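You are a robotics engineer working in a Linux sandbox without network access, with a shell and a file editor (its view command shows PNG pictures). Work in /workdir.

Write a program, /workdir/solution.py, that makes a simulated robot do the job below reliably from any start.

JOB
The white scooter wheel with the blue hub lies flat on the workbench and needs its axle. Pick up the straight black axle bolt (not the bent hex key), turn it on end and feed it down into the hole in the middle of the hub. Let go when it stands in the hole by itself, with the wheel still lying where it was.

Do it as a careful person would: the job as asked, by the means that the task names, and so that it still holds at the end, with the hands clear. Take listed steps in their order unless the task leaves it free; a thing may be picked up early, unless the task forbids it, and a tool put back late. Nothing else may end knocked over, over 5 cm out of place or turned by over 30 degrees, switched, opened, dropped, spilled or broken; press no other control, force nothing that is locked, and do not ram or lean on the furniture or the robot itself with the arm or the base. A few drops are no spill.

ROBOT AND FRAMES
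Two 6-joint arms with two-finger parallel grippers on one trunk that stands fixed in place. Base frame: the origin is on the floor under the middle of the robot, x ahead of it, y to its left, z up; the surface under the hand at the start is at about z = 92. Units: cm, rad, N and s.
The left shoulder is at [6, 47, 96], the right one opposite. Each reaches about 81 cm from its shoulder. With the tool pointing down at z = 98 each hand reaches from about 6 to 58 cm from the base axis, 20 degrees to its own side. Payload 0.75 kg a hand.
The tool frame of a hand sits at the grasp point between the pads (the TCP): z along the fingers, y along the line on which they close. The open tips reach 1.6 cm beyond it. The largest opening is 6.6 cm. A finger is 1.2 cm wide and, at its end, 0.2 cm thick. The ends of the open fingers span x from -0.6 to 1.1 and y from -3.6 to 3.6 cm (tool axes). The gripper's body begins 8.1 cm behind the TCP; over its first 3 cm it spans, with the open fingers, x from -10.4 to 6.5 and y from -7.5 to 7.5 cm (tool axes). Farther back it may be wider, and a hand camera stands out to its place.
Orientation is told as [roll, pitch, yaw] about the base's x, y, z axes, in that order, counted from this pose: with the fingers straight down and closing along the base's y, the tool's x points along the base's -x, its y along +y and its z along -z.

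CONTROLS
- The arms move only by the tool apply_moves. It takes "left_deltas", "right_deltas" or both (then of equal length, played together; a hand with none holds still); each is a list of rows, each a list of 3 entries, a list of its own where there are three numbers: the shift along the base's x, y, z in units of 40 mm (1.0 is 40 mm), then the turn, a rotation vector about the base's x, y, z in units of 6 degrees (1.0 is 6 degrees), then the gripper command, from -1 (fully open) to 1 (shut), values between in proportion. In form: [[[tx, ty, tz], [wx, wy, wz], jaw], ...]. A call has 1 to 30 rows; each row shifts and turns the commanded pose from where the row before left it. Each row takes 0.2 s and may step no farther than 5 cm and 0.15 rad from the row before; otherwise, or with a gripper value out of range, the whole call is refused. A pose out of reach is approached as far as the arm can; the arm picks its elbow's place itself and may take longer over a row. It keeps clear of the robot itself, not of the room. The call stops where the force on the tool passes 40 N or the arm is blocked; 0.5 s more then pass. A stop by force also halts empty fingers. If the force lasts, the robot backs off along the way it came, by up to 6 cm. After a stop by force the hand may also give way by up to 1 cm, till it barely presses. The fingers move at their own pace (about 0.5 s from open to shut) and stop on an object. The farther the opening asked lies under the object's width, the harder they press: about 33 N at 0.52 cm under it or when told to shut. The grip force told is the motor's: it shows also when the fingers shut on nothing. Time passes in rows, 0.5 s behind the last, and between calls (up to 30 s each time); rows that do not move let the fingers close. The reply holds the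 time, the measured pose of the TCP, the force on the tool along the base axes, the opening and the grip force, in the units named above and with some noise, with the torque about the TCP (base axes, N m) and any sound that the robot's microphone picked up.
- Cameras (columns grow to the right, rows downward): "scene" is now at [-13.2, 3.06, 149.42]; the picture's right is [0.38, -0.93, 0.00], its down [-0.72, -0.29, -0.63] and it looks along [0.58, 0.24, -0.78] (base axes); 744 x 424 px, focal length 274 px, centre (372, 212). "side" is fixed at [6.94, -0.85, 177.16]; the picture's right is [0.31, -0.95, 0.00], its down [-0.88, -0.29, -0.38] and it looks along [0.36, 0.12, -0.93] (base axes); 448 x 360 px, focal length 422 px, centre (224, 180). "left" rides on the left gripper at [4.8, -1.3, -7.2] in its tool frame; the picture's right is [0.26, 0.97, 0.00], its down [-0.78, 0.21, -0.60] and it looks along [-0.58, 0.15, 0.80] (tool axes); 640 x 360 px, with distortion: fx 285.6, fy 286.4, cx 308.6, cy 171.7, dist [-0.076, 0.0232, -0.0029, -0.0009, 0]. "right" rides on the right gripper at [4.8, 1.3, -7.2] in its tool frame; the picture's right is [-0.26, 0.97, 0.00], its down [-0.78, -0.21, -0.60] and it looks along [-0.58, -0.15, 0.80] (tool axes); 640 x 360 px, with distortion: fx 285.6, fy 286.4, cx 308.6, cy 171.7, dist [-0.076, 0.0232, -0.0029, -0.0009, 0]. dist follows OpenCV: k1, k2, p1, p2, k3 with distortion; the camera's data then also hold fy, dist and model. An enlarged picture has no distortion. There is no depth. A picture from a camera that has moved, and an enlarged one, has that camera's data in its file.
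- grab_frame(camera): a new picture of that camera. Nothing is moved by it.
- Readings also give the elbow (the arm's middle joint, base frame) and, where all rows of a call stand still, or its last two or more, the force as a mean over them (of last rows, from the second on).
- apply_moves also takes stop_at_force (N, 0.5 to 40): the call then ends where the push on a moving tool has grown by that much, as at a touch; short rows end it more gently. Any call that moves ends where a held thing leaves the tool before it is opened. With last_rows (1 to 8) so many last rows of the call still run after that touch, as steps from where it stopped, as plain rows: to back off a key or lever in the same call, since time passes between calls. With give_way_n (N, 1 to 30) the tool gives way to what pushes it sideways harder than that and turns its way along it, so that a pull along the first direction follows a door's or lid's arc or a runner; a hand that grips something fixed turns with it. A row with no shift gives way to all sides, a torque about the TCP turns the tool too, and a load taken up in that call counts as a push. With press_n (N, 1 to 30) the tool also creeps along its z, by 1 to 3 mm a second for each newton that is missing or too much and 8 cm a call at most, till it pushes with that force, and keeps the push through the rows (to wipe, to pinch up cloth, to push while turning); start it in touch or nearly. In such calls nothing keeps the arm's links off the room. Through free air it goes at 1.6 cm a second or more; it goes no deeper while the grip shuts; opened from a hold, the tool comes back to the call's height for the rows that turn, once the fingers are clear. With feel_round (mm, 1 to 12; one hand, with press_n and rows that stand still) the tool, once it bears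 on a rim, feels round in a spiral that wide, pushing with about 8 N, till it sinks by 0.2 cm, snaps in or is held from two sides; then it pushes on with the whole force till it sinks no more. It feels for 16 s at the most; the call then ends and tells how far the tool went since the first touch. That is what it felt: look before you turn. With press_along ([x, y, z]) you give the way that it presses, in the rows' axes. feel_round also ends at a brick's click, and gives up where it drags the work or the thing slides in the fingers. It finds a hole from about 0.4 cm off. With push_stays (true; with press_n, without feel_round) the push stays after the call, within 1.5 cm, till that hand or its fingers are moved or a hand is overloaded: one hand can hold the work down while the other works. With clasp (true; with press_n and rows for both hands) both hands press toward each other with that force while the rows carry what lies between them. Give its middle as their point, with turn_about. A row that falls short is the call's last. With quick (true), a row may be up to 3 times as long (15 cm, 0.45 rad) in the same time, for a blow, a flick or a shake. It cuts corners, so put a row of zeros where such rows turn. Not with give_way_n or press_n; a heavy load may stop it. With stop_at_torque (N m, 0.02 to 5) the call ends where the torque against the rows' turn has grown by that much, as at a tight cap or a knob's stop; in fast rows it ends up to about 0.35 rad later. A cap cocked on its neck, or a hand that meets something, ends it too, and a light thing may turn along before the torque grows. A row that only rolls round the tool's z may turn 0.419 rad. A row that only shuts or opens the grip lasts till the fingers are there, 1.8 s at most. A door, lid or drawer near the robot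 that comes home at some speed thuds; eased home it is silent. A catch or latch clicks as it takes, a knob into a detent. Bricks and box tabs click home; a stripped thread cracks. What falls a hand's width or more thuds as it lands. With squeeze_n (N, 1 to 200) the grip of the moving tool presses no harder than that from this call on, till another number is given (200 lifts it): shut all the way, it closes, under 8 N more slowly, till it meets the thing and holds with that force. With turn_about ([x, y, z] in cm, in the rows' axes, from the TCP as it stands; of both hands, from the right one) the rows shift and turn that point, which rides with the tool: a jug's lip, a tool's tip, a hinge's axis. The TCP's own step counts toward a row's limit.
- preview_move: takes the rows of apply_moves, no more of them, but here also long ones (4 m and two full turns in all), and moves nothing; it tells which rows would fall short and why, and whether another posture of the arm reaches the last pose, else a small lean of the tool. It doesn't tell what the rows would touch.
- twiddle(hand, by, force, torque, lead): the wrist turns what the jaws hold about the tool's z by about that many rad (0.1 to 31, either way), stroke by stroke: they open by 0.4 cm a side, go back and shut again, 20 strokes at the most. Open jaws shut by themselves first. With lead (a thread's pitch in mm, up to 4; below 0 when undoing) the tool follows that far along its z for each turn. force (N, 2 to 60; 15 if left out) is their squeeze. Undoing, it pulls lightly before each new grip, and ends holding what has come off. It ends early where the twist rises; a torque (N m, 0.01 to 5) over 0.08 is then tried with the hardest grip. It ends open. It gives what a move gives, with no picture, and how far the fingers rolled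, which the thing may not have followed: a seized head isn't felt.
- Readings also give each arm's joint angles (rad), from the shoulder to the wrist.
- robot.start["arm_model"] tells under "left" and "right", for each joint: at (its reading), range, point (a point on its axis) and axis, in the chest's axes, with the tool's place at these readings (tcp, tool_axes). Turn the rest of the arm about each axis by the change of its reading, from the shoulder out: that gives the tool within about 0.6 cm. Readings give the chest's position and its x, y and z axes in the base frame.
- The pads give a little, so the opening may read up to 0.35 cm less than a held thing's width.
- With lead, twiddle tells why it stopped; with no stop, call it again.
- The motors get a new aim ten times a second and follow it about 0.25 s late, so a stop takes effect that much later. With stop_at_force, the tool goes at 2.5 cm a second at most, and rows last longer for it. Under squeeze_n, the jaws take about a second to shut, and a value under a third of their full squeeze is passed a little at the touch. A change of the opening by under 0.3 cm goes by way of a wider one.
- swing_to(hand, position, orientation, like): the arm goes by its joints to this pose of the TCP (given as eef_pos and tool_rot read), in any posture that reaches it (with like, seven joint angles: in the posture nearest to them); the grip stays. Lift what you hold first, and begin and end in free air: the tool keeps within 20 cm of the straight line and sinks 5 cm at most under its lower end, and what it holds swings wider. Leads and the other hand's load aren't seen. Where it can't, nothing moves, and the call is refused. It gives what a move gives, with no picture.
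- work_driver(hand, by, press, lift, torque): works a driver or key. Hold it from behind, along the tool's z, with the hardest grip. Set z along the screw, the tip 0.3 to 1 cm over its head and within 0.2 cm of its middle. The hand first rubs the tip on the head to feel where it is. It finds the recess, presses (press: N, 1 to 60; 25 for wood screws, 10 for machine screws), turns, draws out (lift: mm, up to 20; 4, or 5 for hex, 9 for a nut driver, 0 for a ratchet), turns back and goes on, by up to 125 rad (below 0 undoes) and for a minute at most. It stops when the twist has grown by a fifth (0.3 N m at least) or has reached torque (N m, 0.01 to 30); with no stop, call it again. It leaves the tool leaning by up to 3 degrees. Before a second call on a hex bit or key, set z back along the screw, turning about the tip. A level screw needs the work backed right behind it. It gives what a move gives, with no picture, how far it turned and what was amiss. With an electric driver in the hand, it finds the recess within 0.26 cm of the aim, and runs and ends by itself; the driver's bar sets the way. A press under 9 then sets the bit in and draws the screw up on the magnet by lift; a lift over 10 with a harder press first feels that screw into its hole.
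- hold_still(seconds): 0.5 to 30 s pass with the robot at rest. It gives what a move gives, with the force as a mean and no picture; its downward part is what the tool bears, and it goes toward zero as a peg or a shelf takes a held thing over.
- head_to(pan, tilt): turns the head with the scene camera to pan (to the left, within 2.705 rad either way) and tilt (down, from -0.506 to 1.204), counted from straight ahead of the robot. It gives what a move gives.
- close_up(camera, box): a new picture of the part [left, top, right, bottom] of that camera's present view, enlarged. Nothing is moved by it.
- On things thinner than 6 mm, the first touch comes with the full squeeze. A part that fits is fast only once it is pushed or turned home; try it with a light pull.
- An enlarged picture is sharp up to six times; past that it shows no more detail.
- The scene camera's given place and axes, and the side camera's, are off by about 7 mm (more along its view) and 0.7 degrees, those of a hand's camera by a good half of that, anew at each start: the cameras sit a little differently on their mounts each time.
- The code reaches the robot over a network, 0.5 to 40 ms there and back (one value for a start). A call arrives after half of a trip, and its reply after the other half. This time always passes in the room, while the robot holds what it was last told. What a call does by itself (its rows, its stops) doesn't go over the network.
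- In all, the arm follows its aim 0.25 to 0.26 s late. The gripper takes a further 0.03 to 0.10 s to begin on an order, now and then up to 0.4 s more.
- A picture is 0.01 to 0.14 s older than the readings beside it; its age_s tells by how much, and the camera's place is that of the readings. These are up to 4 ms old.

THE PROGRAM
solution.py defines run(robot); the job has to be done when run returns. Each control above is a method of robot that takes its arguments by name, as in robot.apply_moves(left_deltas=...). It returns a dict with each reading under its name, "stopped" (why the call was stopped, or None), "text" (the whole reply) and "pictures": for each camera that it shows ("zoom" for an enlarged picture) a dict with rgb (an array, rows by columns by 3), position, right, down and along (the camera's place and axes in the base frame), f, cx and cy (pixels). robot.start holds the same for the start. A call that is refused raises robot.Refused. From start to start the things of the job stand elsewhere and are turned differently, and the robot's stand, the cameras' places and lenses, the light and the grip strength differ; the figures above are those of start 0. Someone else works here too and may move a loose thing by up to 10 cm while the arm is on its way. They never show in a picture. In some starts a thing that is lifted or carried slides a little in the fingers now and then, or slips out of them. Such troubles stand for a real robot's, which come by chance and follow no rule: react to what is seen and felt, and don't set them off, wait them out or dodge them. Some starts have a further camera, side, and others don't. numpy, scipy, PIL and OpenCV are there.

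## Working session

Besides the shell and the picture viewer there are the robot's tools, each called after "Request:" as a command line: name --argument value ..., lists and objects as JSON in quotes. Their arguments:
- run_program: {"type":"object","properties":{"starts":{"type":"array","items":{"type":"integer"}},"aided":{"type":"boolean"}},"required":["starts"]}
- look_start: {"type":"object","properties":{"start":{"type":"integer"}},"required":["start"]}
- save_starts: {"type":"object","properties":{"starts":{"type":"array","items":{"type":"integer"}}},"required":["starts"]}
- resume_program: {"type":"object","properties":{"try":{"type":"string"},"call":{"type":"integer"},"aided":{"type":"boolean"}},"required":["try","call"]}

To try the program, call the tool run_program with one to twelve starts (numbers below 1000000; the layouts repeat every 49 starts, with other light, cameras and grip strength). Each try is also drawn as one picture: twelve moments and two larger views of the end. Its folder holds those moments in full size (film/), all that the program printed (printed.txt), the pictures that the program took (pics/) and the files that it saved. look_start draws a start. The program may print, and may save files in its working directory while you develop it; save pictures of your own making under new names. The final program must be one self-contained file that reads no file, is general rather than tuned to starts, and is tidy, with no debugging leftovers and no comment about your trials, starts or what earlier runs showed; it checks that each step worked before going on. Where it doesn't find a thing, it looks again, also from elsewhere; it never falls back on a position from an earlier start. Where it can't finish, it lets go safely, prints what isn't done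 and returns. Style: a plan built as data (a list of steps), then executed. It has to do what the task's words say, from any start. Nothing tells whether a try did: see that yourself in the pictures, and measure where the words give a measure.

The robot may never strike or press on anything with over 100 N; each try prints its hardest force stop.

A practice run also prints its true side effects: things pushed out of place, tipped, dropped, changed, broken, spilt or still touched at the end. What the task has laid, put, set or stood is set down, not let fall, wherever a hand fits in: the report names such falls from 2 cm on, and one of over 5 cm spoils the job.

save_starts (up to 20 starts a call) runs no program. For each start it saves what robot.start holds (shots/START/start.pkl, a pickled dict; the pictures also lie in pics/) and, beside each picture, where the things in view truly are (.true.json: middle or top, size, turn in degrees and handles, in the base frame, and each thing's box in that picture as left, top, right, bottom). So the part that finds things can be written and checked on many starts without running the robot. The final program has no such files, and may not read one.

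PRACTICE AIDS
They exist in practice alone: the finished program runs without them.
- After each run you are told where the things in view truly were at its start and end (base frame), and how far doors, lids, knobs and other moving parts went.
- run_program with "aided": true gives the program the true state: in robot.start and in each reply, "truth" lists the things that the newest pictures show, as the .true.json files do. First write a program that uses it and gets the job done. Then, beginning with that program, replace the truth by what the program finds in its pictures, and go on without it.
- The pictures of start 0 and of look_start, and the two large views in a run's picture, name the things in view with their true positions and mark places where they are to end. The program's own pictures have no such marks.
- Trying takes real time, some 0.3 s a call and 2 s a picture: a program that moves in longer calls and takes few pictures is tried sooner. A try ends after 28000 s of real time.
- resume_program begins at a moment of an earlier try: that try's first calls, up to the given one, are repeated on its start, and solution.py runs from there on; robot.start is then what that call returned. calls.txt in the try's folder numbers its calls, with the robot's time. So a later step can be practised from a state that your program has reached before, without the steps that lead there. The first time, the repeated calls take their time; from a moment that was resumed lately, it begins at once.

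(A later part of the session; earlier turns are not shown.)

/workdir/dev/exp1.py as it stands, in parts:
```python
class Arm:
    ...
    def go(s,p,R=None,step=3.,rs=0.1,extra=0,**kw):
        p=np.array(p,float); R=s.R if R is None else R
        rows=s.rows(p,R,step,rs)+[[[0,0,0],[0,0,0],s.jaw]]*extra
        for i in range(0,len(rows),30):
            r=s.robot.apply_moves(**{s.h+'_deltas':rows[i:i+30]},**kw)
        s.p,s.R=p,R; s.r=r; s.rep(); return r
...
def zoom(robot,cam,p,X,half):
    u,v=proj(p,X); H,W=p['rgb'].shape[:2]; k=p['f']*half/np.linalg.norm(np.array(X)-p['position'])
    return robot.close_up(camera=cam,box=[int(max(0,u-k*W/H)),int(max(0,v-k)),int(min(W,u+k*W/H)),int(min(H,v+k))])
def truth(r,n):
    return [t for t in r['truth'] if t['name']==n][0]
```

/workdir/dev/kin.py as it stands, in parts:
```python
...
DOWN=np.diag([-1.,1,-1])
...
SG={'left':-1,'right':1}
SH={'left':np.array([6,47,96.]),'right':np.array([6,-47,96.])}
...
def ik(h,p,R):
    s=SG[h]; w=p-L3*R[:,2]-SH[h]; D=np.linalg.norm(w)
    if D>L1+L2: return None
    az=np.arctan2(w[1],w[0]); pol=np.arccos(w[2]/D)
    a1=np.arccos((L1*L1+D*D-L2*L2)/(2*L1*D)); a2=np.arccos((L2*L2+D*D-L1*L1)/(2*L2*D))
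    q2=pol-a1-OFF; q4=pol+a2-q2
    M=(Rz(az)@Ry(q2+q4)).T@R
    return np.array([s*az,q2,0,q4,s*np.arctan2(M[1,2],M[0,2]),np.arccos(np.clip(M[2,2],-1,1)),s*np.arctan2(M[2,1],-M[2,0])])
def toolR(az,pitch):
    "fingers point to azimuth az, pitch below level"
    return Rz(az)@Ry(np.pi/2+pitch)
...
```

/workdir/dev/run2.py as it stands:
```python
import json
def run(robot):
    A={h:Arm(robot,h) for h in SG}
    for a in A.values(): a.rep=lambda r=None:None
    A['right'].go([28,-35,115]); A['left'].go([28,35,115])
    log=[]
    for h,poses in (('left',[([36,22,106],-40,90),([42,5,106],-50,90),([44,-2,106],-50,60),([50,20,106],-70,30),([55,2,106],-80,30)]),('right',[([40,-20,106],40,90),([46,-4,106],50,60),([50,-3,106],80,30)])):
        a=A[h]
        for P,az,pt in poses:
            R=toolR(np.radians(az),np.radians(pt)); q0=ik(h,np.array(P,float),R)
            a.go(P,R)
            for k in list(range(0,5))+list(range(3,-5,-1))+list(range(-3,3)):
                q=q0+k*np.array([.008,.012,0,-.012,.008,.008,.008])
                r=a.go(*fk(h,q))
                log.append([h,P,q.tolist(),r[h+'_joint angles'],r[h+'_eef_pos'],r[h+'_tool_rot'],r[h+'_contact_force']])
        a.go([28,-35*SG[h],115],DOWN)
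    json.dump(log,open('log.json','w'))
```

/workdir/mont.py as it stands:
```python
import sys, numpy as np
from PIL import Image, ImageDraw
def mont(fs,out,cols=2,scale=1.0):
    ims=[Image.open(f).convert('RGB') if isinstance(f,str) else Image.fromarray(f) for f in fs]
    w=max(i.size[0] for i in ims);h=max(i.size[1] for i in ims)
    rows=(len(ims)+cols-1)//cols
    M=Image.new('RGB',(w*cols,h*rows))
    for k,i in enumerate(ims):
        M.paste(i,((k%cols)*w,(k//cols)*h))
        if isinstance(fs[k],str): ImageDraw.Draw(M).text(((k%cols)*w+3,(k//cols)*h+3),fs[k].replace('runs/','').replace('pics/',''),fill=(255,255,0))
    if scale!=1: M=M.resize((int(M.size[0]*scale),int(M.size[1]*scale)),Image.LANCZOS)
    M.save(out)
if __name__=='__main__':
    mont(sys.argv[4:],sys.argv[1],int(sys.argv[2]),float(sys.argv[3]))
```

Request:
run_program --starts '[1,2,3]' --aided true

```text
start 1: the program crashed; ended at 20 s after 23 calls; force stops 0; side effects: none; picture: runs/005_start1/film.png
truly, at the start (base frame, cm): black axle bolt middle [39.0, 13.2, 92.6], turned -180.0 degrees; white scooter wheel middle [50.0, 17.0, 93.2], turned -90.0 degrees; red wheel bearing middle [56.5, 40.3, 92.3], turned -90.0 degrees; red wheel bearing middle [56.5, 43.9, 92.3], turned -90.0 degrees; heat gun switch middle [62.6, -45.2, 97.2], slid to -0.0 (shut 0.0, open 1.4); 5 mm hex key middle [57.0, 7.0, 92.2], turned -80.0 degrees; sponge middle [56.0, -22.0, 93.6]; heat gun middle [63.8, -38.5, 95.1], turned -90.0 degrees; heat gun cord middle [64.6, -62.2, 93.0]
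truly, at the end (base frame, cm): black axle bolt middle [39.0, 13.2, 92.6], turned -180.0 degrees; white scooter wheel middle [50.0, 17.0, 93.2], turned -90.0 degrees; 5 mm hex key middle [57.0, 7.0, 92.2], turned -80.0 degrees; sanding block middle [60.0, -8.0, 93.5], turned -5.0 degrees; sponge middle [56.0, -22.0, 93.6]; rubber tape roller middle [76.7, 19.7, 93.5], turned -90.0 degrees; smooth steel rod middle [78.0, 10.5, 92.4], turned -10.0 degrees; red wheel bearing middle [56.5, 40.3, 92.3], turned -90.0 degrees; round steel file middle [77.0, 3.5, 92.4], turned -18.0 degrees; heat gun switch middle [62.6, -45.2, 97.2], slid to -0.0 (shut 0.0, open 1.4); red wheel bearing middle [56.5, 43.9, 92.3], turned -90.0 degrees; heat gun middle [63.8, -38.5, 95.1], turned -90.0 degrees
truly, parts that move: heat gun switch slides from 0 (shut) to 14 (open) mm: -0 at the start, -0 to -0 on the way, -0 at the end
Traceback (most recent call last):
  File "solution.py", line 65, in run
    q=q0+k*np.array([.008,.012,0,-.012,.008,.008,.008])
      ~~^~~~~~~~~~~~~~~~~~~~~~~~~~~~~~~~~~~~~~~~~~~~~~~
TypeError: unsupported operand type(s) for +: 'NoneType' and 'float'

start 2: the program crashed; ended at 22 s after 23 calls; force stops 0; side effects: none; picture: runs/005_start2/film.png
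truly, at the start (base frame, cm): black axle bolt middle [44.5, -1.9, 92.6], turned -52.0 degrees; white scooter wheel middle [55.0, 2.0, 93.2], turned -90.0 degrees; red wheel bearing middle [61.5, 25.3, 92.3], turned -90.0 degrees; red wheel bearing middle [61.5, 28.9, 92.3], turned -90.0 degrees; 5 mm hex key middle [62.0, -8.0, 92.2], turned -80.0 degrees; red wheel bearing middle [61.5, 32.5, 92.3], turned -90.0 degrees; parts scale tare button middle [60.4, 40.5, 93.9], slid to -0.0 (shut 0.0, open 0.2); sanding block middle [65.0, -23.0, 93.5], turned -5.0 degrees
truly, at the end (base frame, cm): black axle bolt middle [44.5, -1.9, 92.6], turned -52.0 degrees; white scooter wheel middle [55.0, 2.0, 93.2], turned -90.0 degrees; 5 mm hex key middle [62.0, -8.0, 92.2], turned -80.0 degrees; red wheel bearing middle [61.5, 25.3, 92.3], turned -90.0 degrees; red wheel bearing middle [61.5, 28.9, 92.3], turned -90.0 degrees; red wheel bearing middle [61.5, 32.5, 92.3], turned -90.0 degrees; rubber tape roller middle [81.7, 4.7, 93.5], turned -90.0 degrees; sponge middle [61.0, -37.0, 93.6]; parts scale tare button middle [60.4, 40.5, 93.9], slid to -0.0 (shut 0.0, open 0.2); sanding block middle [65.0, -23.0, 93.5], turned -5.0 degrees
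truly, parts that move: parts scale tare button slides from 0 (shut) to 2 (open) mm: -0 at the start, -0 to -0 on the way, -0 at the end; ultrasonic bath power button slides from 0 (shut) to 2 (open) mm: -0 at the start, -0 to -0 on the way, -0 at the end
Traceback (most recent call last):
  File "solution.py", line 65, in run
    q=q0+k*np.array([.008,.012,0,-.012,.008,.008,.008])
      ~~^~~~~~~~~~~~~~~~~~~~~~~~~~~~~~~~~~~~~~~~~~~~~~~
TypeError: unsupported operand type(s) for +: 'NoneType' and 'float'

start 3: the program crashed; ended at 22 s after 23 calls; force stops 0; side effects: none; picture: runs/005_start3/film.png
truly, at the start (base frame, cm): black axle bolt middle [49.8, -3.8, 92.6], turned 52.0 degrees; white scooter wheel middle [55.0, 22.0, 93.2], turned -90.0 degrees; 5 mm hex key middle [62.0, 12.0, 92.2], turned -80.0 degrees; sponge middle [61.0, -17.0, 93.6]; sanding block middle [65.0, -3.0, 93.5], turned -5.0 degrees
truly, at the end (base frame, cm): black axle bolt middle [49.8, -3.8, 92.6], turned 52.0 degrees; white scooter wheel middle [55.0, 22.0, 93.2], turned -90.0 degrees; 5 mm hex key middle [62.0, 12.0, 92.2], turned -80.0 degrees; sanding block middle [65.0, -3.0, 93.5], turned -5.0 degrees; sponge middle [61.0, -17.0, 93.6]; rubber tape roller middle [81.7, 24.7, 93.5], turned -90.0 degrees; heat gun switch middle [67.6, -40.2, 97.2], slid to -0.0 (shut 0.0, open 1.4); round steel file middle [82.0, 8.5, 92.4], turned -18.0 degrees; smooth steel rod middle [83.0, 15.5, 92.4], turned -10.0 degrees
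truly, parts that move: heat gun switch slides from 0 (shut) to 14 (open) mm: -0 at the start, -0 to -0 on the way, -0 at the end
Traceback (most recent call last):
  File "solution.py", line 65, in run
    q=q0+k*np.array([.008,.012,0,-.012,.008,.008,.008])
      ~~^~~~~~~~~~~~~~~~~~~~~~~~~~~~~~~~~~~~~~~~~~~~~~~
TypeError: unsupported operand type(s) for +: 'NoneType' and 'float'
```

```bash
cd /workdir; sed -i 's/(\[42,5,106\],-50,90)/([38,9,104],-50,90)/; s/(\[46,-4,106\],50,60)/([46,-5,104],50,60)/' dev/run2.py; cat dev/kin.py dev/exp1.py dev/run2.py > solution.py; cd dev; python3 -c "
from kin import *
for h,poses in (('left',[([36,22,106],-40,90),([38,9,104],-50,90),([44,-2,106],-50,60),([50,20,106],-70,30),([55,2,106],-80,30)]),('right',[([40,-20,106],40,90),([46,-5,104],50,60),([50,-3,106],80,30)])):
  for P,az,pt in poses: print(ik(h,np.array(P,float),toolR(np.radians(az),np.radians(pt))).round(2))"
```

```text
[ 0.69  0.1   0.    1.44  0.    1.6  -0.  ]
[ 0.87  0.52  0.    0.89  0.    1.74 -0.  ]
[ 0.92  0.65  0.    0.69 -0.02  1.28  0.05]
[ 0.27  0.16  0.    1.7   1.13  0.89 -1.53]
[ 0.55  0.7   0.    0.85  0.9   0.98 -1.13]
[ 0.67  0.26  0.    1.22  0.    1.66 -0.03]
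[ 0.8   0.43  0.    1.12  0.04  1.07 -0.09]
[ 0.58  0.48  0.    1.21  0.98  0.86 -1.26]
```

Request:
run_program --starts '[1,2]' --aided true

```text
start 1: the program ran to its end; ended at 140 s after 164 calls; force stops 0; side effects: none; picture: runs/006_start1/film.png
truly, at the start (base frame, cm): black axle bolt middle [39.0, 13.2, 92.6], turned -180.0 degrees; white scooter wheel middle [50.0, 17.0, 93.2], turned -90.0 degrees; red wheel bearing middle [56.5, 40.3, 92.3], turned -90.0 degrees; red wheel bearing middle [56.5, 43.9, 92.3], turned -90.0 degrees; heat gun switch middle [62.6, -45.2, 97.2], slid to -0.0 (shut 0.0, open 1.4); 5 mm hex key middle [57.0, 7.0, 92.2], turned -80.0 degrees; sponge middle [56.0, -22.0, 93.6]; heat gun middle [63.8, -38.5, 95.1], turned -90.0 degrees; heat gun cord middle [64.6, -62.2, 93.0]
truly, at the end (base frame, cm): black axle bolt middle [39.0, 13.2, 92.6], turned -180.0 degrees; white scooter wheel middle [50.0, 17.0, 93.2], turned -90.0 degrees; red wheel bearing middle [56.5, 40.3, 92.3], turned -90.0 degrees; sponge middle [56.0, -22.0, 93.6]; red wheel bearing middle [56.5, 43.9, 92.3], turned -90.0 degrees; heat gun switch middle [62.6, -45.2, 97.2], slid to -0.0 (shut 0.0, open 1.4); heat gun middle [63.8, -38.5, 95.1], turned -90.0 degrees
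truly, parts that move: heat gun switch slides from 0 (shut) to 14 (open) mm: -0 at the start, -0 to -0 on the way, -0 at the end; roller drum turns from 0 (shut) to 360 (open) degrees: -0.2 at the start, -0.2 to -0.2 on the way, -0.2 at the end

start 2: the program ran to its end; ended at 140 s after 164 calls; force stops 0; side effects: none; picture: runs/006_start2/film.png
truly, at the start (base frame, cm): black axle bolt middle [44.5, -1.9, 92.6], turned -52.0 degrees; white scooter wheel middle [55.0, 2.0, 93.2], turned -90.0 degrees; red wheel bearing middle [61.5, 25.3, 92.3], turned -90.0 degrees; red wheel bearing middle [61.5, 28.9, 92.3], turned -90.0 degrees; 5 mm hex key middle [62.0, -8.0, 92.2], turned -80.0 degrees; red wheel bearing middle [61.5, 32.5, 92.3], turned -90.0 degrees; parts scale tare button middle [60.4, 40.5, 93.9], slid to -0.0 (shut 0.0, open 0.2); sanding block middle [65.0, -23.0, 93.5], turned -5.0 degrees
truly, at the end (base frame, cm): black axle bolt middle [44.5, -1.9, 92.6], turned -52.0 degrees; white scooter wheel middle [55.0, 2.0, 93.2], turned -90.0 degrees; sponge middle [61.0, -37.0, 93.6]; parts scale tare button middle [60.4, 40.5, 93.9], slid to -0.0 (shut 0.0, open 0.2); red wheel bearing middle [61.5, 32.5, 92.3], turned -90.0 degrees; red wheel bearing middle [61.5, 28.9, 92.3], turned -90.0 degrees; red wheel bearing middle [61.5, 25.3, 92.3], turned -90.0 degrees; sanding block middle [65.0, -23.0, 93.5], turned -5.0 degrees; ultrasonic bath power button middle [58.7, 60.5, 94.6], slid to -0.0 (shut 0.0, open 0.2)
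truly, parts that move: parts scale tare button slides from 0 (shut) to 2 (open) mm: -0 at the start, -0 to -0 on the way, -0 at the end; ultrasonic bath power button slides from 0 (shut) to 2 (open) mm: -0 at the start, -0 to -0 on the way, -0 at the end; roller drum turns from 0 (shut) to 360 (open) degrees: -0.2 at the start, -0.2 to -0.2 on the way, -0.2 at the end
```

```bash
cd /workdir; python3 - <<'E'
import json,numpy as np
np.set_printoptions(suppress=True,linewidth=200)
for s in (1,2):
    L=json.load(open(f'runs/006_start{s}/log.json'))
    for i in range(0,len(L),19):
        B=L[i:i+19]; c=np.array([b[2] for b in B]); m=np.array([b[3] for b in B])
        e=np.delete((c-m)*1000,2,1)
        print(s,B[0][0],B[0][1],'hi',e[4].round(),'lo',e[12].round(),'hi2',e[18].round(), 'width',(e[18]-e[12]).round())
    B=L[19*4:19*5]
    for b in B: print((np.delete(np.array(b[3])-B[0][2],2)*1000).round(),(np.delete(np.array(b[2])-b[3],2)*1000).round(),b[6])
E
```

```text
1 left [36, 22, 106] hi [  6.  10. -14.  -8.   4.   8.] lo [ -0. -31.   5. -11.  -4.   2.] hi2 [ 8.  7. -8. -7. -3.  6.] width [  8.  38. -13.   4.   1.   4.]
1 left [38, 9, 104] hi [  4.  12. -27.  -6.  12.   0.] lo [  1. -33. -13. -15.   8.   3.] hi2 [  6.  12. -31.  -7.  15.   2.] width [  5.  45. -18.   8.   7.  -1.]
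1 left [44, -2, 106] hi [  5.   7. -31.  -4.  15.  11.] lo [  2. -51.   6. -12.  -5.   6.] hi2 [  3.   1. -12.  -5.   6.   4.] width [  1.  52. -18.   7.  11.  -2.]
1 left [50, 20, 106] hi [  5.  -1. -10.  -1. -11.   5.] lo [  4. -39.  11.  -4. -27.  -1.] hi2 [  8.   0. -10.  -1.  -7.   9.] width [  4.  39. -21.   3.  20.  10.]
1 left [55, 2, 106] hi [  7.   5. -25.  -8.  -5.  16.] lo [  1. -49.  -0. -12. -16.  15.] hi2 [  5.  -2. -11.  -3.  -5.   2.] width [  4.  47. -11.   9.  11. -13.]
1 right [40, -20, 106] hi [ -2.   9. -27.   4.  19.  -2.] lo [ -5. -37.  11.  -1.  -6.  -1.] hi2 [ -1.   7. -15.   6.  10.  -1.] width [  4.  44. -26.   7.  16.   0.]
1 right [46, -5, 104] hi [ -0.   8. -28.   5.  14.   1.] lo [ -3. -37.  -9.  -1.   7.   0.] hi2 [  3.   8. -30.   1.  17.   1.] width [  6.  45. -21.   2.  10.   1.]
1 right [50, -3, 106] hi [  2.  -5. -19.  -5.   8.   8.] lo [ -3. -45.   2.  -9.  -0.   7.] hi2 [  2.  -6. -10.  -3.  -1.   4.] width [  5.  39. -12.   6.  -1.  -3.]
[-10. -11.  32.  24.   4. -23.] [ 10.  11. -32. -24.  -4.  23.] [-22.0, 12.9, -5.8]
[ 2.  5. 15. 19. 11. -7.] [  6.   7. -27. -11.  -3.  15.] [-23.7, 14.3, -5.7]
[11. 19.  1. 28. 19.  4.] [  5.   5. -25. -12.  -3.  12.] [-17.2, 10.3, -3.2]
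[ 18.  29. -11.  29.  25.  16.] [  6.   7. -25.  -5.  -1.   8.] [-22.3, 14.7, -4.6]
[ 25.  43. -23.  40.  37.  16.] [  7.   5. -25.  -8.  -5.  16.] [-23.1, 14.2, -2.8]
[ 23.  45. -25.  40.  35.  16.] [  1.  -9. -11. -16. -11.   8.] [-3.8, 1.8, 1.8]
[ 14.  43. -15.  28.  28.   9.] [  2. -19.  -9. -12. -12.   7.] [15.3, -9.6, 4.2]
[  6.  45. -15.  22.  26.  -5.] [  2. -33.   3. -14. -18.  13.] [9.2, -5.5, 1.1]
[ -1.  45. -11.   7.  18.  -5.] [  1. -45.  11.  -7. -18.   5.] [13.1, -8.8, -0.5]
[-10.  42.   6.   7.   7. -14.] [  2. -54.   6. -15. -15.   6.] [27.2, -15.5, 1.8]
[-15.  24.  24.  -0.  -5. -23.] [ -1. -48.  -0. -16. -11.   7.] [26.6, -14.8, 2.5]
[-26.  19.  25. -16.  -5. -24.] [  2. -55.  11.  -8. -19.  -0.] [23.2, -12.5, 0.7]
[-33.   1.  48. -20. -16. -47.] [  1. -49.  -0. -12. -16.  15.] [26.4, -15.3, 2.2]
[-29.   1.  43. -20. -12. -28.] [  5. -37.  -7.  -4. -12.   4.] [-5.5, 3.7, -6.9]
[-21.   1.  38.  -6. -10. -26.] [  5. -25. -14. -10.  -6.  10.] [-11.1, 5.9, -6.3]
[-12.   1.  20.  -4.  -2. -16.] [  4. -13.  -8.  -4.  -6.   8.] [-18.3, 11.7, -5.4]
[ -5.   7.   8.   7.   7. -12.] [ 5. -7. -8. -7. -7. 12.] [-22.4, 12.9, -5.3]
[ 2. 17. -1. 17. 12. -5.] [  6.  -5. -11.  -9.  -4.  13.] [-23.0, 13.9, -5.4]
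[ 11.  26. -13.  19.  21.  14.] [  5.  -2. -11.  -3.  -5.   2.] [-23.1, 14.6, -4.0]
2 left [36, 22, 106] hi [ 11.  15. -13. -10.   1.  13.] lo [  7. -24.  10. -18. -13.   3.] hi2 [ 11.  12. -10. -10.  -1.  10.] width [  4.  36. -20.   8.  12.   7.]
2 left [38, 9, 104] hi [  8.   8. -14. -10.   2.   6.] lo [  3. -32.  -2. -20.  -1.   3.] hi2 [  9.   9. -17.  -8.   1.   4.] width [  6.  41. -15.  12.   2.   1.]
2 left [44, -2, 106] hi [  9.   4. -15. -11.  -0.   9.] lo [  6. -40.  -1. -23.  -5.  12.] hi2 [  8.   1.  -8. -10.  -2.  11.] width [ 2. 41. -7. 13.  3. -1.]
2 left [50, 20, 106] hi [ 10.   1.  -5.   5. -20.  -3.] lo [  7. -41.  22.  -0. -39.  -6.] hi2 [ 13.   0.  -3.   4. -24.  -0.] width [  6.  41. -25.   4.  15.   6.]
2 left [55, 2, 106] hi [  9. -13.  12.  -1. -26.  -1.] lo [  4. -58.  23.  -7. -34.  -2.] hi2 [  9. -11.  12.   1. -28.  -3.] width [  5.  47. -11.   8.   6.  -1.]
2 right [40, -20, 106] hi [ 12.  16. -12. -13.  -3.   7.] lo [  7. -31.  20. -18. -24.   9.] hi2 [ 12.  11.  -2. -14. -10.   6.] width [  5.  42. -22.   4.  14.  -3.]
2 right [46, -5, 104] hi [ 10.  12. -14. -18.  -6.  17.] lo [  8. -34.   5. -29. -15.  21.] hi2 [  8.  14. -16. -18.  -4.  22.] width [  0.  48. -21.  11.  11.   1.]
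2 right [50, -3, 106] hi [  9.  -1.   1.  -3. -27.  -1.] lo [  4. -45.  18.  -2. -38.  -9.] hi2 [  9.   1.   0.   2. -25.  -5.] width [  5.  46. -18.   4.  13.   4.]
[-8.  8. -4.  8. 26. -3.] [  8.  -8.   4.  -8. -26.   3.] [-25.3, 14.2, -6.4]
[  0.  21. -15.  10.  30.   9.] [  8.  -9.   3.  -2. -22.  -1.] [-25.2, 14.6, -5.2]
[  7.  31. -23.  28.  35.   9.] [  9.  -7.  -1. -12. -19.   7.] [-25.0, 15.5, -6.2]
[ 16.  38. -29.  29.  39.  21.] [  8.  -2.  -7.  -5. -15.   3.] [-25.4, 14.6, -5.5]
[ 23.  61. -60.  33.  58.  33.] [  9. -13.  12.  -1. -26.  -1.] [-26.9, 16.6, -5.5]
[ 21.  62. -53.  34.  52.  28.] [  3. -26.  17. -10. -28.  -4.] [14.5, -9.4, 4.6]
[ 14.  62. -39.  29.  42.  16.] [  2. -38.  15. -13. -26.  -0.] [21.3, -12.9, 4.0]
[  6.  61. -23.  21.  32.   7.] [  2. -49.  11. -13. -24.   1.] [27.7, -16.7, 3.5]
[ -3.  57. -18.  10.  30.   2.] [  3. -57.  18. -10. -30.  -2.] [28.9, -17.1, 2.5]
[-14.  47.  -8.   7.  25.  -9.] [  6. -59.  20. -15. -33.   1.] [30.0, -17.6, 2.7]
[-19.  29.  10.  -7.  12. -16.] [  3. -53.  14.  -9. -28.  -0.] [28.5, -16.9, 2.9]
[-28.  19.  18. -13.   7. -17.] [  4. -55.  18. -11. -31.  -7.] [29.2, -15.9, 2.9]
[-36.  10.  25. -25.   2. -30.] [  4. -58.  23.  -7. -34.  -2.] [17.5, -9.7, -0.5]
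[-35.  10.  25. -18.   2. -24.] [ 11. -46.  11.  -6. -26.  -0.] [-5.2, 2.7, -7.1]
[-24.  10.  17. -16.   5. -12.] [  8. -34.   7.   0. -21.  -4.] [-11.6, 7.1, -7.9]
[-15.  10.  11.   1.  11. -14.] [  7. -22.   1.  -9. -19.   6.] [2.8, -0.9, 0.7]
[-8. 10.  6.  7. 16. -9.] [  8. -10.  -6.  -7. -16.   9.] [-20.1, 11.7, -6.2]
[-1. 17. -9. 15. 26.  4.] [  9.  -5.  -3.  -7. -18.   4.] [-24.6, 15.7, -5.1]
[  7.  35. -36.  15.  44.  19.] [  9. -11.  12.   1. -28.  -3.] [-26.2, 15.3, -6.3]
```

```bash
cd /workdir; cat > dev/run3.py <<'E'
import json
def run(robot):
    A={h:Arm(robot,h) for h in SG}
    for a in A.values(): a.rep=lambda r=None:None
    A['right'].go([26,-40,116],DOWN); A['left'].go([26,40,116],DOWN)
    robot.head_to(pan=0.0,tilt=0.78)
    r=robot.grab_frame(camera='scene'); p=r['pictures']['scene']
    r=zoom(robot,'scene',p,[42,-3,92],27)
    b=truth(r,'black axle bolt'); w=truth(r,'white scooter wheel')
    W=np.array(w['centre']);B=np.array(b['centre'])
    zoom(robot,'scene',p,B,6)
    zoom(robot,'scene',p,W+[0,0,3],7)
    log={'truth':r['truth'],'poses':[]}
    for h in SG:
        a=A[h]
        for rng in (24,27,30,33,36,40):
            az=np.arctan2(*(W-SH[h])[1::-1])+SG[h]*0.15; el=np.radians(33)
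            R=toolR(az,el+np.radians(27)); cam=W+[0,0,1.2]-rng*np.array([np.cos(el)*np.cos(az),np.cos(el)*np.sin(az),-np.sin(el)])
            P=cam-R@[4.8,1.3*SG[h],-7.2]
            if np.linalg.norm(P-20*R[:,2]-SH[h])<57: break
        r=a.go(P,R,extra=2); log['poses'].append([h,r[h+'_eef_pos'],r[h+'_tool_rot'],r[h+'_joint angles']])
        p=robot.grab_frame(camera=h)['pictures'][h]
        zoom(robot,h,p,W+[0,0,3],8)
        a.go([26,-40*SG[h],116],DOWN)
    json.dump(log,open('log.json','w'))
E
cat dev/kin.py dev/exp1.py dev/run3.py > solution.py
```

```text
(no output)
```

Request:
run_program --starts '[1,2,3,4,6,7,9,11]' --aided true

```text
start 1: the program ran to its end; ended at 17 s after 15 calls; force stops 0; side effects: none; picture: runs/007_start1/film.png
truly, at the start (base frame, cm): black axle bolt middle [39.0, 13.2, 92.6], turned -180.0 degrees; white scooter wheel middle [50.0, 17.0, 93.2], turned -90.0 degrees; red wheel bearing middle [56.5, 40.3, 92.3], turned -90.0 degrees; red wheel bearing middle [56.5, 43.9, 92.3], turned -90.0 degrees; heat gun switch middle [62.6, -45.2, 97.2], slid to -0.0 (shut 0.0, open 1.4); 5 mm hex key middle [57.0, 7.0, 92.2], turned -80.0 degrees; sponge middle [56.0, -22.0, 93.6]; heat gun middle [63.8, -38.5, 95.1], turned -90.0 degrees; heat gun cord middle [64.6, -62.2, 93.0]
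truly, at the end (base frame, cm): black axle bolt middle [39.0, 13.2, 92.6], turned -180.0 degrees; white scooter wheel middle [50.0, 17.0, 93.2], turned -90.0 degrees; red wheel bearing middle [56.5, 40.3, 92.3], turned -90.0 degrees; red wheel bearing middle [56.5, 43.9, 92.3], turned -90.0 degrees; red wheel bearing middle [56.5, 47.5, 92.3], turned -90.0 degrees; parts scale tare button middle [55.4, 55.5, 93.9], slid to -0.0 (shut 0.0, open 0.2); sponge middle [56.0, -22.0, 93.6]; heat gun switch middle [62.6, -45.2, 97.2], slid to -0.0 (shut 0.0, open 1.4)
truly, parts that move: heat gun switch slides from 0 (shut) to 14 (open) mm: -0 at the start, -0 to -0 on the way, -0 at the end; parts scale tare button slides from 0 (shut) to 2 (open) mm: -0 at the start, -0 to -0 on the way, -0 at the end

start 2: the program ran to its end; ended at 20 s after 15 calls; force stops 0; side effects: none; picture: runs/007_start2/film.png
truly, at the start (base frame, cm): black axle bolt middle [44.5, -1.9, 92.6], turned -52.0 degrees; white scooter wheel middle [55.0, 2.0, 93.2], turned -90.0 degrees; red wheel bearing middle [61.5, 25.3, 92.3], turned -90.0 degrees; red wheel bearing middle [61.5, 28.9, 92.3], turned -90.0 degrees; 5 mm hex key middle [62.0, -8.0, 92.2], turned -80.0 degrees; red wheel bearing middle [61.5, 32.5, 92.3], turned -90.0 degrees; parts scale tare button middle [60.4, 40.5, 93.9], slid to -0.0 (shut 0.0, open 0.2); sanding block middle [65.0, -23.0, 93.5], turned -5.0 degrees
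truly, at the end (base frame, cm): black axle bolt middle [44.5, -1.9, 92.6], turned -52.0 degrees; white scooter wheel middle [55.0, 2.0, 93.2], turned -90.0 degrees; parts scale tare button middle [60.4, 40.5, 93.9], slid to -0.0 (shut 0.0, open 0.2); sponge middle [61.0, -37.0, 93.6]; red wheel bearing middle [61.5, 32.5, 92.3], turned -90.0 degrees; red wheel bearing middle [61.5, 28.9, 92.3], turned -90.0 degrees
truly, parts that move: parts scale tare button slides from 0 (shut) to 2 (open) mm: -0 at the start, -0 to -0 on the way, -0 at the end; ultrasonic bath power button slides from 0 (shut) to 2 (open) mm: -0 at the start, -0 to -0 on the way, -0 at the end

start 3: the program ran to its end; ended at 19 s after 15 calls; force stops 0; side effects: none; picture: runs/007_start3/film.png
truly, at the start (base frame, cm): black axle bolt middle [49.8, -3.8, 92.6], turned 52.0 degrees; white scooter wheel middle [55.0, 22.0, 93.2], turned -90.0 degrees; 5 mm hex key middle [62.0, 12.0, 92.2], turned -80.0 degrees; sponge middle [61.0, -17.0, 93.6]; sanding block middle [65.0, -3.0, 93.5], turned -5.0 degrees
truly, at the end (base frame, cm): black axle bolt middle [49.8, -3.8, 92.6], turned 52.0 degrees; white scooter wheel middle [55.0, 22.0, 93.2], turned -90.0 degrees; red wheel bearing middle [61.5, 45.3, 92.3], turned -90.0 degrees; red wheel bearing middle [61.5, 48.9, 92.3], turned -90.0 degrees; red wheel bearing middle [61.5, 52.5, 92.3], turned -90.0 degrees
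truly, parts that move: parts scale tare button slides from 0 (shut) to 2 (open) mm: -0 at the start, -0 to -0 on the way, -0 at the end

start 4: the program ran to its end; ended at 20 s after 15 calls; force stops 0; side effects: none; picture: runs/007_start4/film.png
truly, at the start (base frame, cm): black axle bolt middle [51.8, -10.4, 92.6], turned -41.0 degrees; white scooter wheel middle [55.0, 2.0, 93.2], turned -90.0 degrees; red wheel bearing middle [61.5, 25.3, 92.3], turned -90.0 degrees; red wheel bearing middle [61.5, 28.9, 92.3], turned -90.0 degrees; red wheel bearing middle [61.5, 32.5, 92.3], turned -90.0 degrees
truly, at the end (base frame, cm): black axle bolt middle [51.8, -10.4, 92.6], turned -41.0 degrees; white scooter wheel middle [55.0, 2.0, 93.2], turned -90.0 degrees; sponge middle [61.0, -37.0, 93.6]; red wheel bearing middle [61.5, 32.5, 92.3], turned -90.0 degrees; red wheel bearing middle [61.5, 28.9, 92.3], turned -90.0 degrees
truly, parts that move: parts scale tare button slides from 0 (shut) to 2 (open) mm: -0 at the start, -0 to -0 on the way, -0 at the end; ultrasonic bath power button slides from 0 (shut) to 2 (open) mm: -0 at the start, -0 to -0 on the way, -0 at the end

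start 6: the program ran to its end; ended at 18 s after 15 calls; force stops 0; side effects: none; picture: runs/007_start6/film.png
truly, at the start (base frame, cm): black axle bolt middle [40.6, -26.1, 92.6], turned -59.0 degrees; white scooter wheel middle [50.0, -3.0, 93.2], turned -90.0 degrees; ultrasonic bath power button middle [53.7, 55.5, 94.6], slid to -0.0 (shut 0.0, open 0.2); ultrasonic bath timer knob middle [53.1, 61.6, 95.2], turned to 0.0 degrees (shut 0.0, open 270.0); parts scale tare button middle [55.4, 35.5, 93.9], slid to -0.0 (shut 0.0, open 0.2); bath lid middle [62.7, 65.0, 111.6], turned -90.0 degrees; parts scale middle [64.0, 41.0, 92.9], turned -90.0 degrees; ultrasonic bath middle [62.7, 65.0, 101.0], turned -90.0 degrees; red wheel bearing middle [56.5, 27.5, 92.3], turned -90.0 degrees; red wheel bearing middle [56.5, 23.9, 92.3], turned -90.0 degrees; 5 mm hex key middle [57.0, -13.0, 92.2], turned -80.0 degrees; red wheel bearing middle [56.5, 20.3, 92.3], turned -90.0 degrees; sanding block middle [60.0, -28.0, 93.5], turned -5.0 degrees; sponge middle [56.0, -42.0, 93.6]
truly, at the end (base frame, cm): black axle bolt middle [40.6, -26.1, 92.6], turned -59.0 degrees; white scooter wheel middle [50.0, -3.0, 93.2], turned -90.0 degrees; parts scale tare button middle [55.4, 35.5, 93.9], slid to -0.0 (shut 0.0, open 0.2); sponge middle [56.0, -42.0, 93.6]; ultrasonic bath power button middle [53.7, 55.5, 94.6], slid to -0.0 (shut 0.0, open 0.2); red wheel bearing middle [56.5, 27.5, 92.3], turned -90.0 degrees; red wheel bearing middle [56.5, 23.9, 92.3], turned -90.0 degrees; sanding block middle [60.0, -28.0, 93.5], turned -5.0 degrees; red wheel bearing middle [56.5, 20.3, 92.3], turned -90.0 degrees; parts scale middle [64.0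, 41.0, 92.9], turned -90.0 degrees; bath lid middle [62.7, 65.0, 111.6], turned -90.0 degrees
truly, parts that move: ultrasonic bath power button slides from 0 (shut) to 2 (open) mm: -0 at the start, -0 to -0 on the way, -0 at the end; ultrasonic bath timer knob turns from 0 (shut) to 270 (open) degrees: 0 at the start, 0 to 0 on the way, 0 at the end; parts scale tare button slides from 0 (shut) to 2 (open) mm: -0 at the start, -0 to -0 on the way, -0 at the end; roller drum turns from 0 (shut) to 360 (open) degrees: -0.2 at the start, -0.2 to -0.2 on the way, -0.2 at the end

start 7: the program ran to its end; ended at 19 s after 15 calls; force stops 0; side effects: none; picture: runs/007_start7/film.png
truly, at the start (base frame, cm): black axle bolt middle [40.4, 2.4, 92.6], turned -19.0 degrees; white scooter wheel middle [55.0, 12.0, 93.2], turned -90.0 degrees; 5 mm hex key middle [62.0, 2.0, 92.2], turned -80.0 degrees; red wheel bearing middle [61.5, 35.3, 92.3], turned -90.0 degrees; sanding block middle [65.0, -13.0, 93.5], turned -5.0 degrees; sponge middle [61.0, -27.0, 93.6]; red wheel bearing middle [61.5, 38.9, 92.3], turned -90.0 degrees; red wheel bearing middle [61.5, 42.5, 92.3], turned -90.0 degrees
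truly, at the end (base frame, cm): black axle bolt middle [40.4, 2.4, 92.6], turned -19.0 degrees; white scooter wheel middle [55.0, 12.0, 93.2], turned -90.0 degrees; parts scale tare button middle [60.4, 50.5, 93.9], slid to -0.0 (shut 0.0, open 0.2); red wheel bearing middle [61.5, 38.9, 92.3], turned -90.0 degrees; red wheel bearing middle [61.5, 42.5, 92.3], turned -90.0 degrees; red wheel bearing middle [61.5, 35.3, 92.3], turned -90.0 degrees; sponge middle [61.0, -27.0, 93.6]
truly, parts that move: parts scale tare button slides from 0 (shut) to 2 (open) mm: -0 at the start, -0 to -0 on the way, -0 at the end

start 9: the program ran to its end; ended at 19 s after 15 calls; force stops 0; side effects: none; picture: runs/007_start9/film.png
truly, at the start (base frame, cm): black axle bolt middle [52.1, -11.7, 92.6], turned -72.0 degrees; white scooter wheel middle [55.0, 12.0, 93.2], turned -90.0 degrees; 5 mm hex key middle [62.0, 2.0, 92.2], turned -80.0 degrees
truly, at the end (base frame, cm): black axle bolt middle [52.1, -11.7, 92.6], turned -72.0 degrees; white scooter wheel middle [55.0, 12.0, 93.2], turned -90.0 degrees; parts scale tare button middle [60.4, 50.5, 93.9], slid to -0.0 (shut 0.0, open 0.2); red wheel bearing middle [61.5, 38.9, 92.3], turned -90.0 degrees; red wheel bearing middle [61.5, 42.5, 92.3], turned -90.0 degrees; red wheel bearing middle [61.5, 35.3, 92.3], turned -90.0 degrees; sponge middle [61.0, -27.0, 93.6]
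truly, parts that move: parts scale tare button slides from 0 (shut) to 2 (open) mm: -0 at the start, -0 to -0 on the way, -0 at the end

start 11: the program ran to its end; ended at 17 s after 15 calls; force stops 0; side effects: none; picture: runs/007_start11/film.png
truly, at the start (base frame, cm): black axle bolt middle [46.2, -29.8, 92.6], turned 61.0 degrees; white scooter wheel middle [50.0, -3.0, 93.2], turned -90.0 degrees; sponge middle [56.0, -42.0, 93.6]; sanding block middle [60.0, -28.0, 93.5], turned -5.0 degrees; ultrasonic bath power button middle [53.7, 55.5, 94.6], slid to -0.0 (shut 0.0, open 0.2); ultrasonic bath timer knob middle [53.1, 61.6, 95.2], turned to 0.0 degrees (shut 0.0, open 270.0); parts scale tare button middle [55.4, 35.5, 93.9], slid to -0.0 (shut 0.0, open 0.2); 5 mm hex key middle [57.0, -13.0, 92.2], turned -80.0 degrees; bath lid middle [62.7, 65.0, 111.6], turned -90.0 degrees; red wheel bearing middle [56.5, 27.5, 92.3], turned -90.0 degrees; ultrasonic bath middle [62.7, 65.0, 101.0], turned -90.0 degrees; parts scale middle [64.0, 41.0, 92.9], turned -90.0 degrees; red wheel bearing middle [56.5, 23.9, 92.3], turned -90.0 degrees; heat gun middle [63.8, -58.5, 95.1], turned -90.0 degrees; red wheel bearing middle [56.5, 20.3, 92.3], turned -90.0 degrees
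truly, at the end (base frame, cm): black axle bolt middle [46.2, -29.8, 92.6], turned 61.0 degrees; white scooter wheel middle [50.0, -3.0, 93.2], turned -90.0 degrees; parts scale tare button middle [55.4, 35.5, 93.9], slid to -0.0 (shut 0.0, open 0.2); sponge middle [56.0, -42.0, 93.6]; red wheel bearing middle [56.5, 27.5, 92.3], turned -90.0 degrees; red wheel bearing middle [56.5, 23.9, 92.3], turned -90.0 degrees; sanding block middle [60.0, -28.0, 93.5], turned -5.0 degrees; red wheel bearing middle [56.5, 20.3, 92.3], turned -90.0 degrees; parts scale middle [64.0, 41.0, 92.9], turned -90.0 degrees; bath lid middle [62.7, 65.0, 111.6], turned -90.0 degrees
truly, parts that move: ultrasonic bath power button slides from 0 (shut) to 2 (open) mm: -0 at the start, -0 to -0 on the way, -0 at the end; ultrasonic bath timer knob turns from 0 (shut) to 270 (open) degrees: 0 at the start, 0 to 0 on the way, 0 at the end; parts scale tare button slides from 0 (shut) to 2 (open) mm: -0 at the start, -0 to -0 on the way, -0 at the end; roller drum turns from 0 (shut) to 360 (open) degrees: -0.2 at the start, -0.2 to -0.2 on the way, -0.2 at the end
```

```bash
cd /workdir; ls runs/007_start1/pics/; python3 mont.py pics/m.png 4 0.62 $(for s in 1 2 3 4 6 11; do ls runs/007_start$s/pics/*zoom.png | sed -n '1p;2p;4p;5p'; done)
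```

```text
000_left.json
000_left.png
000_right.json
000_right.png
000_scene.json
000_scene.png
000_side.json
000_side.png
004_scene.json
004_scene.png
005_zoom.json
005_zoom.png
006_zoom.json
006_zoom.png
007_zoom.json
007_zoom.png
009_left.json
009_left.png
010_zoom.json
010_zoom.png
014_right.json
014_right.png
015_zoom.json
015_zoom.png
```

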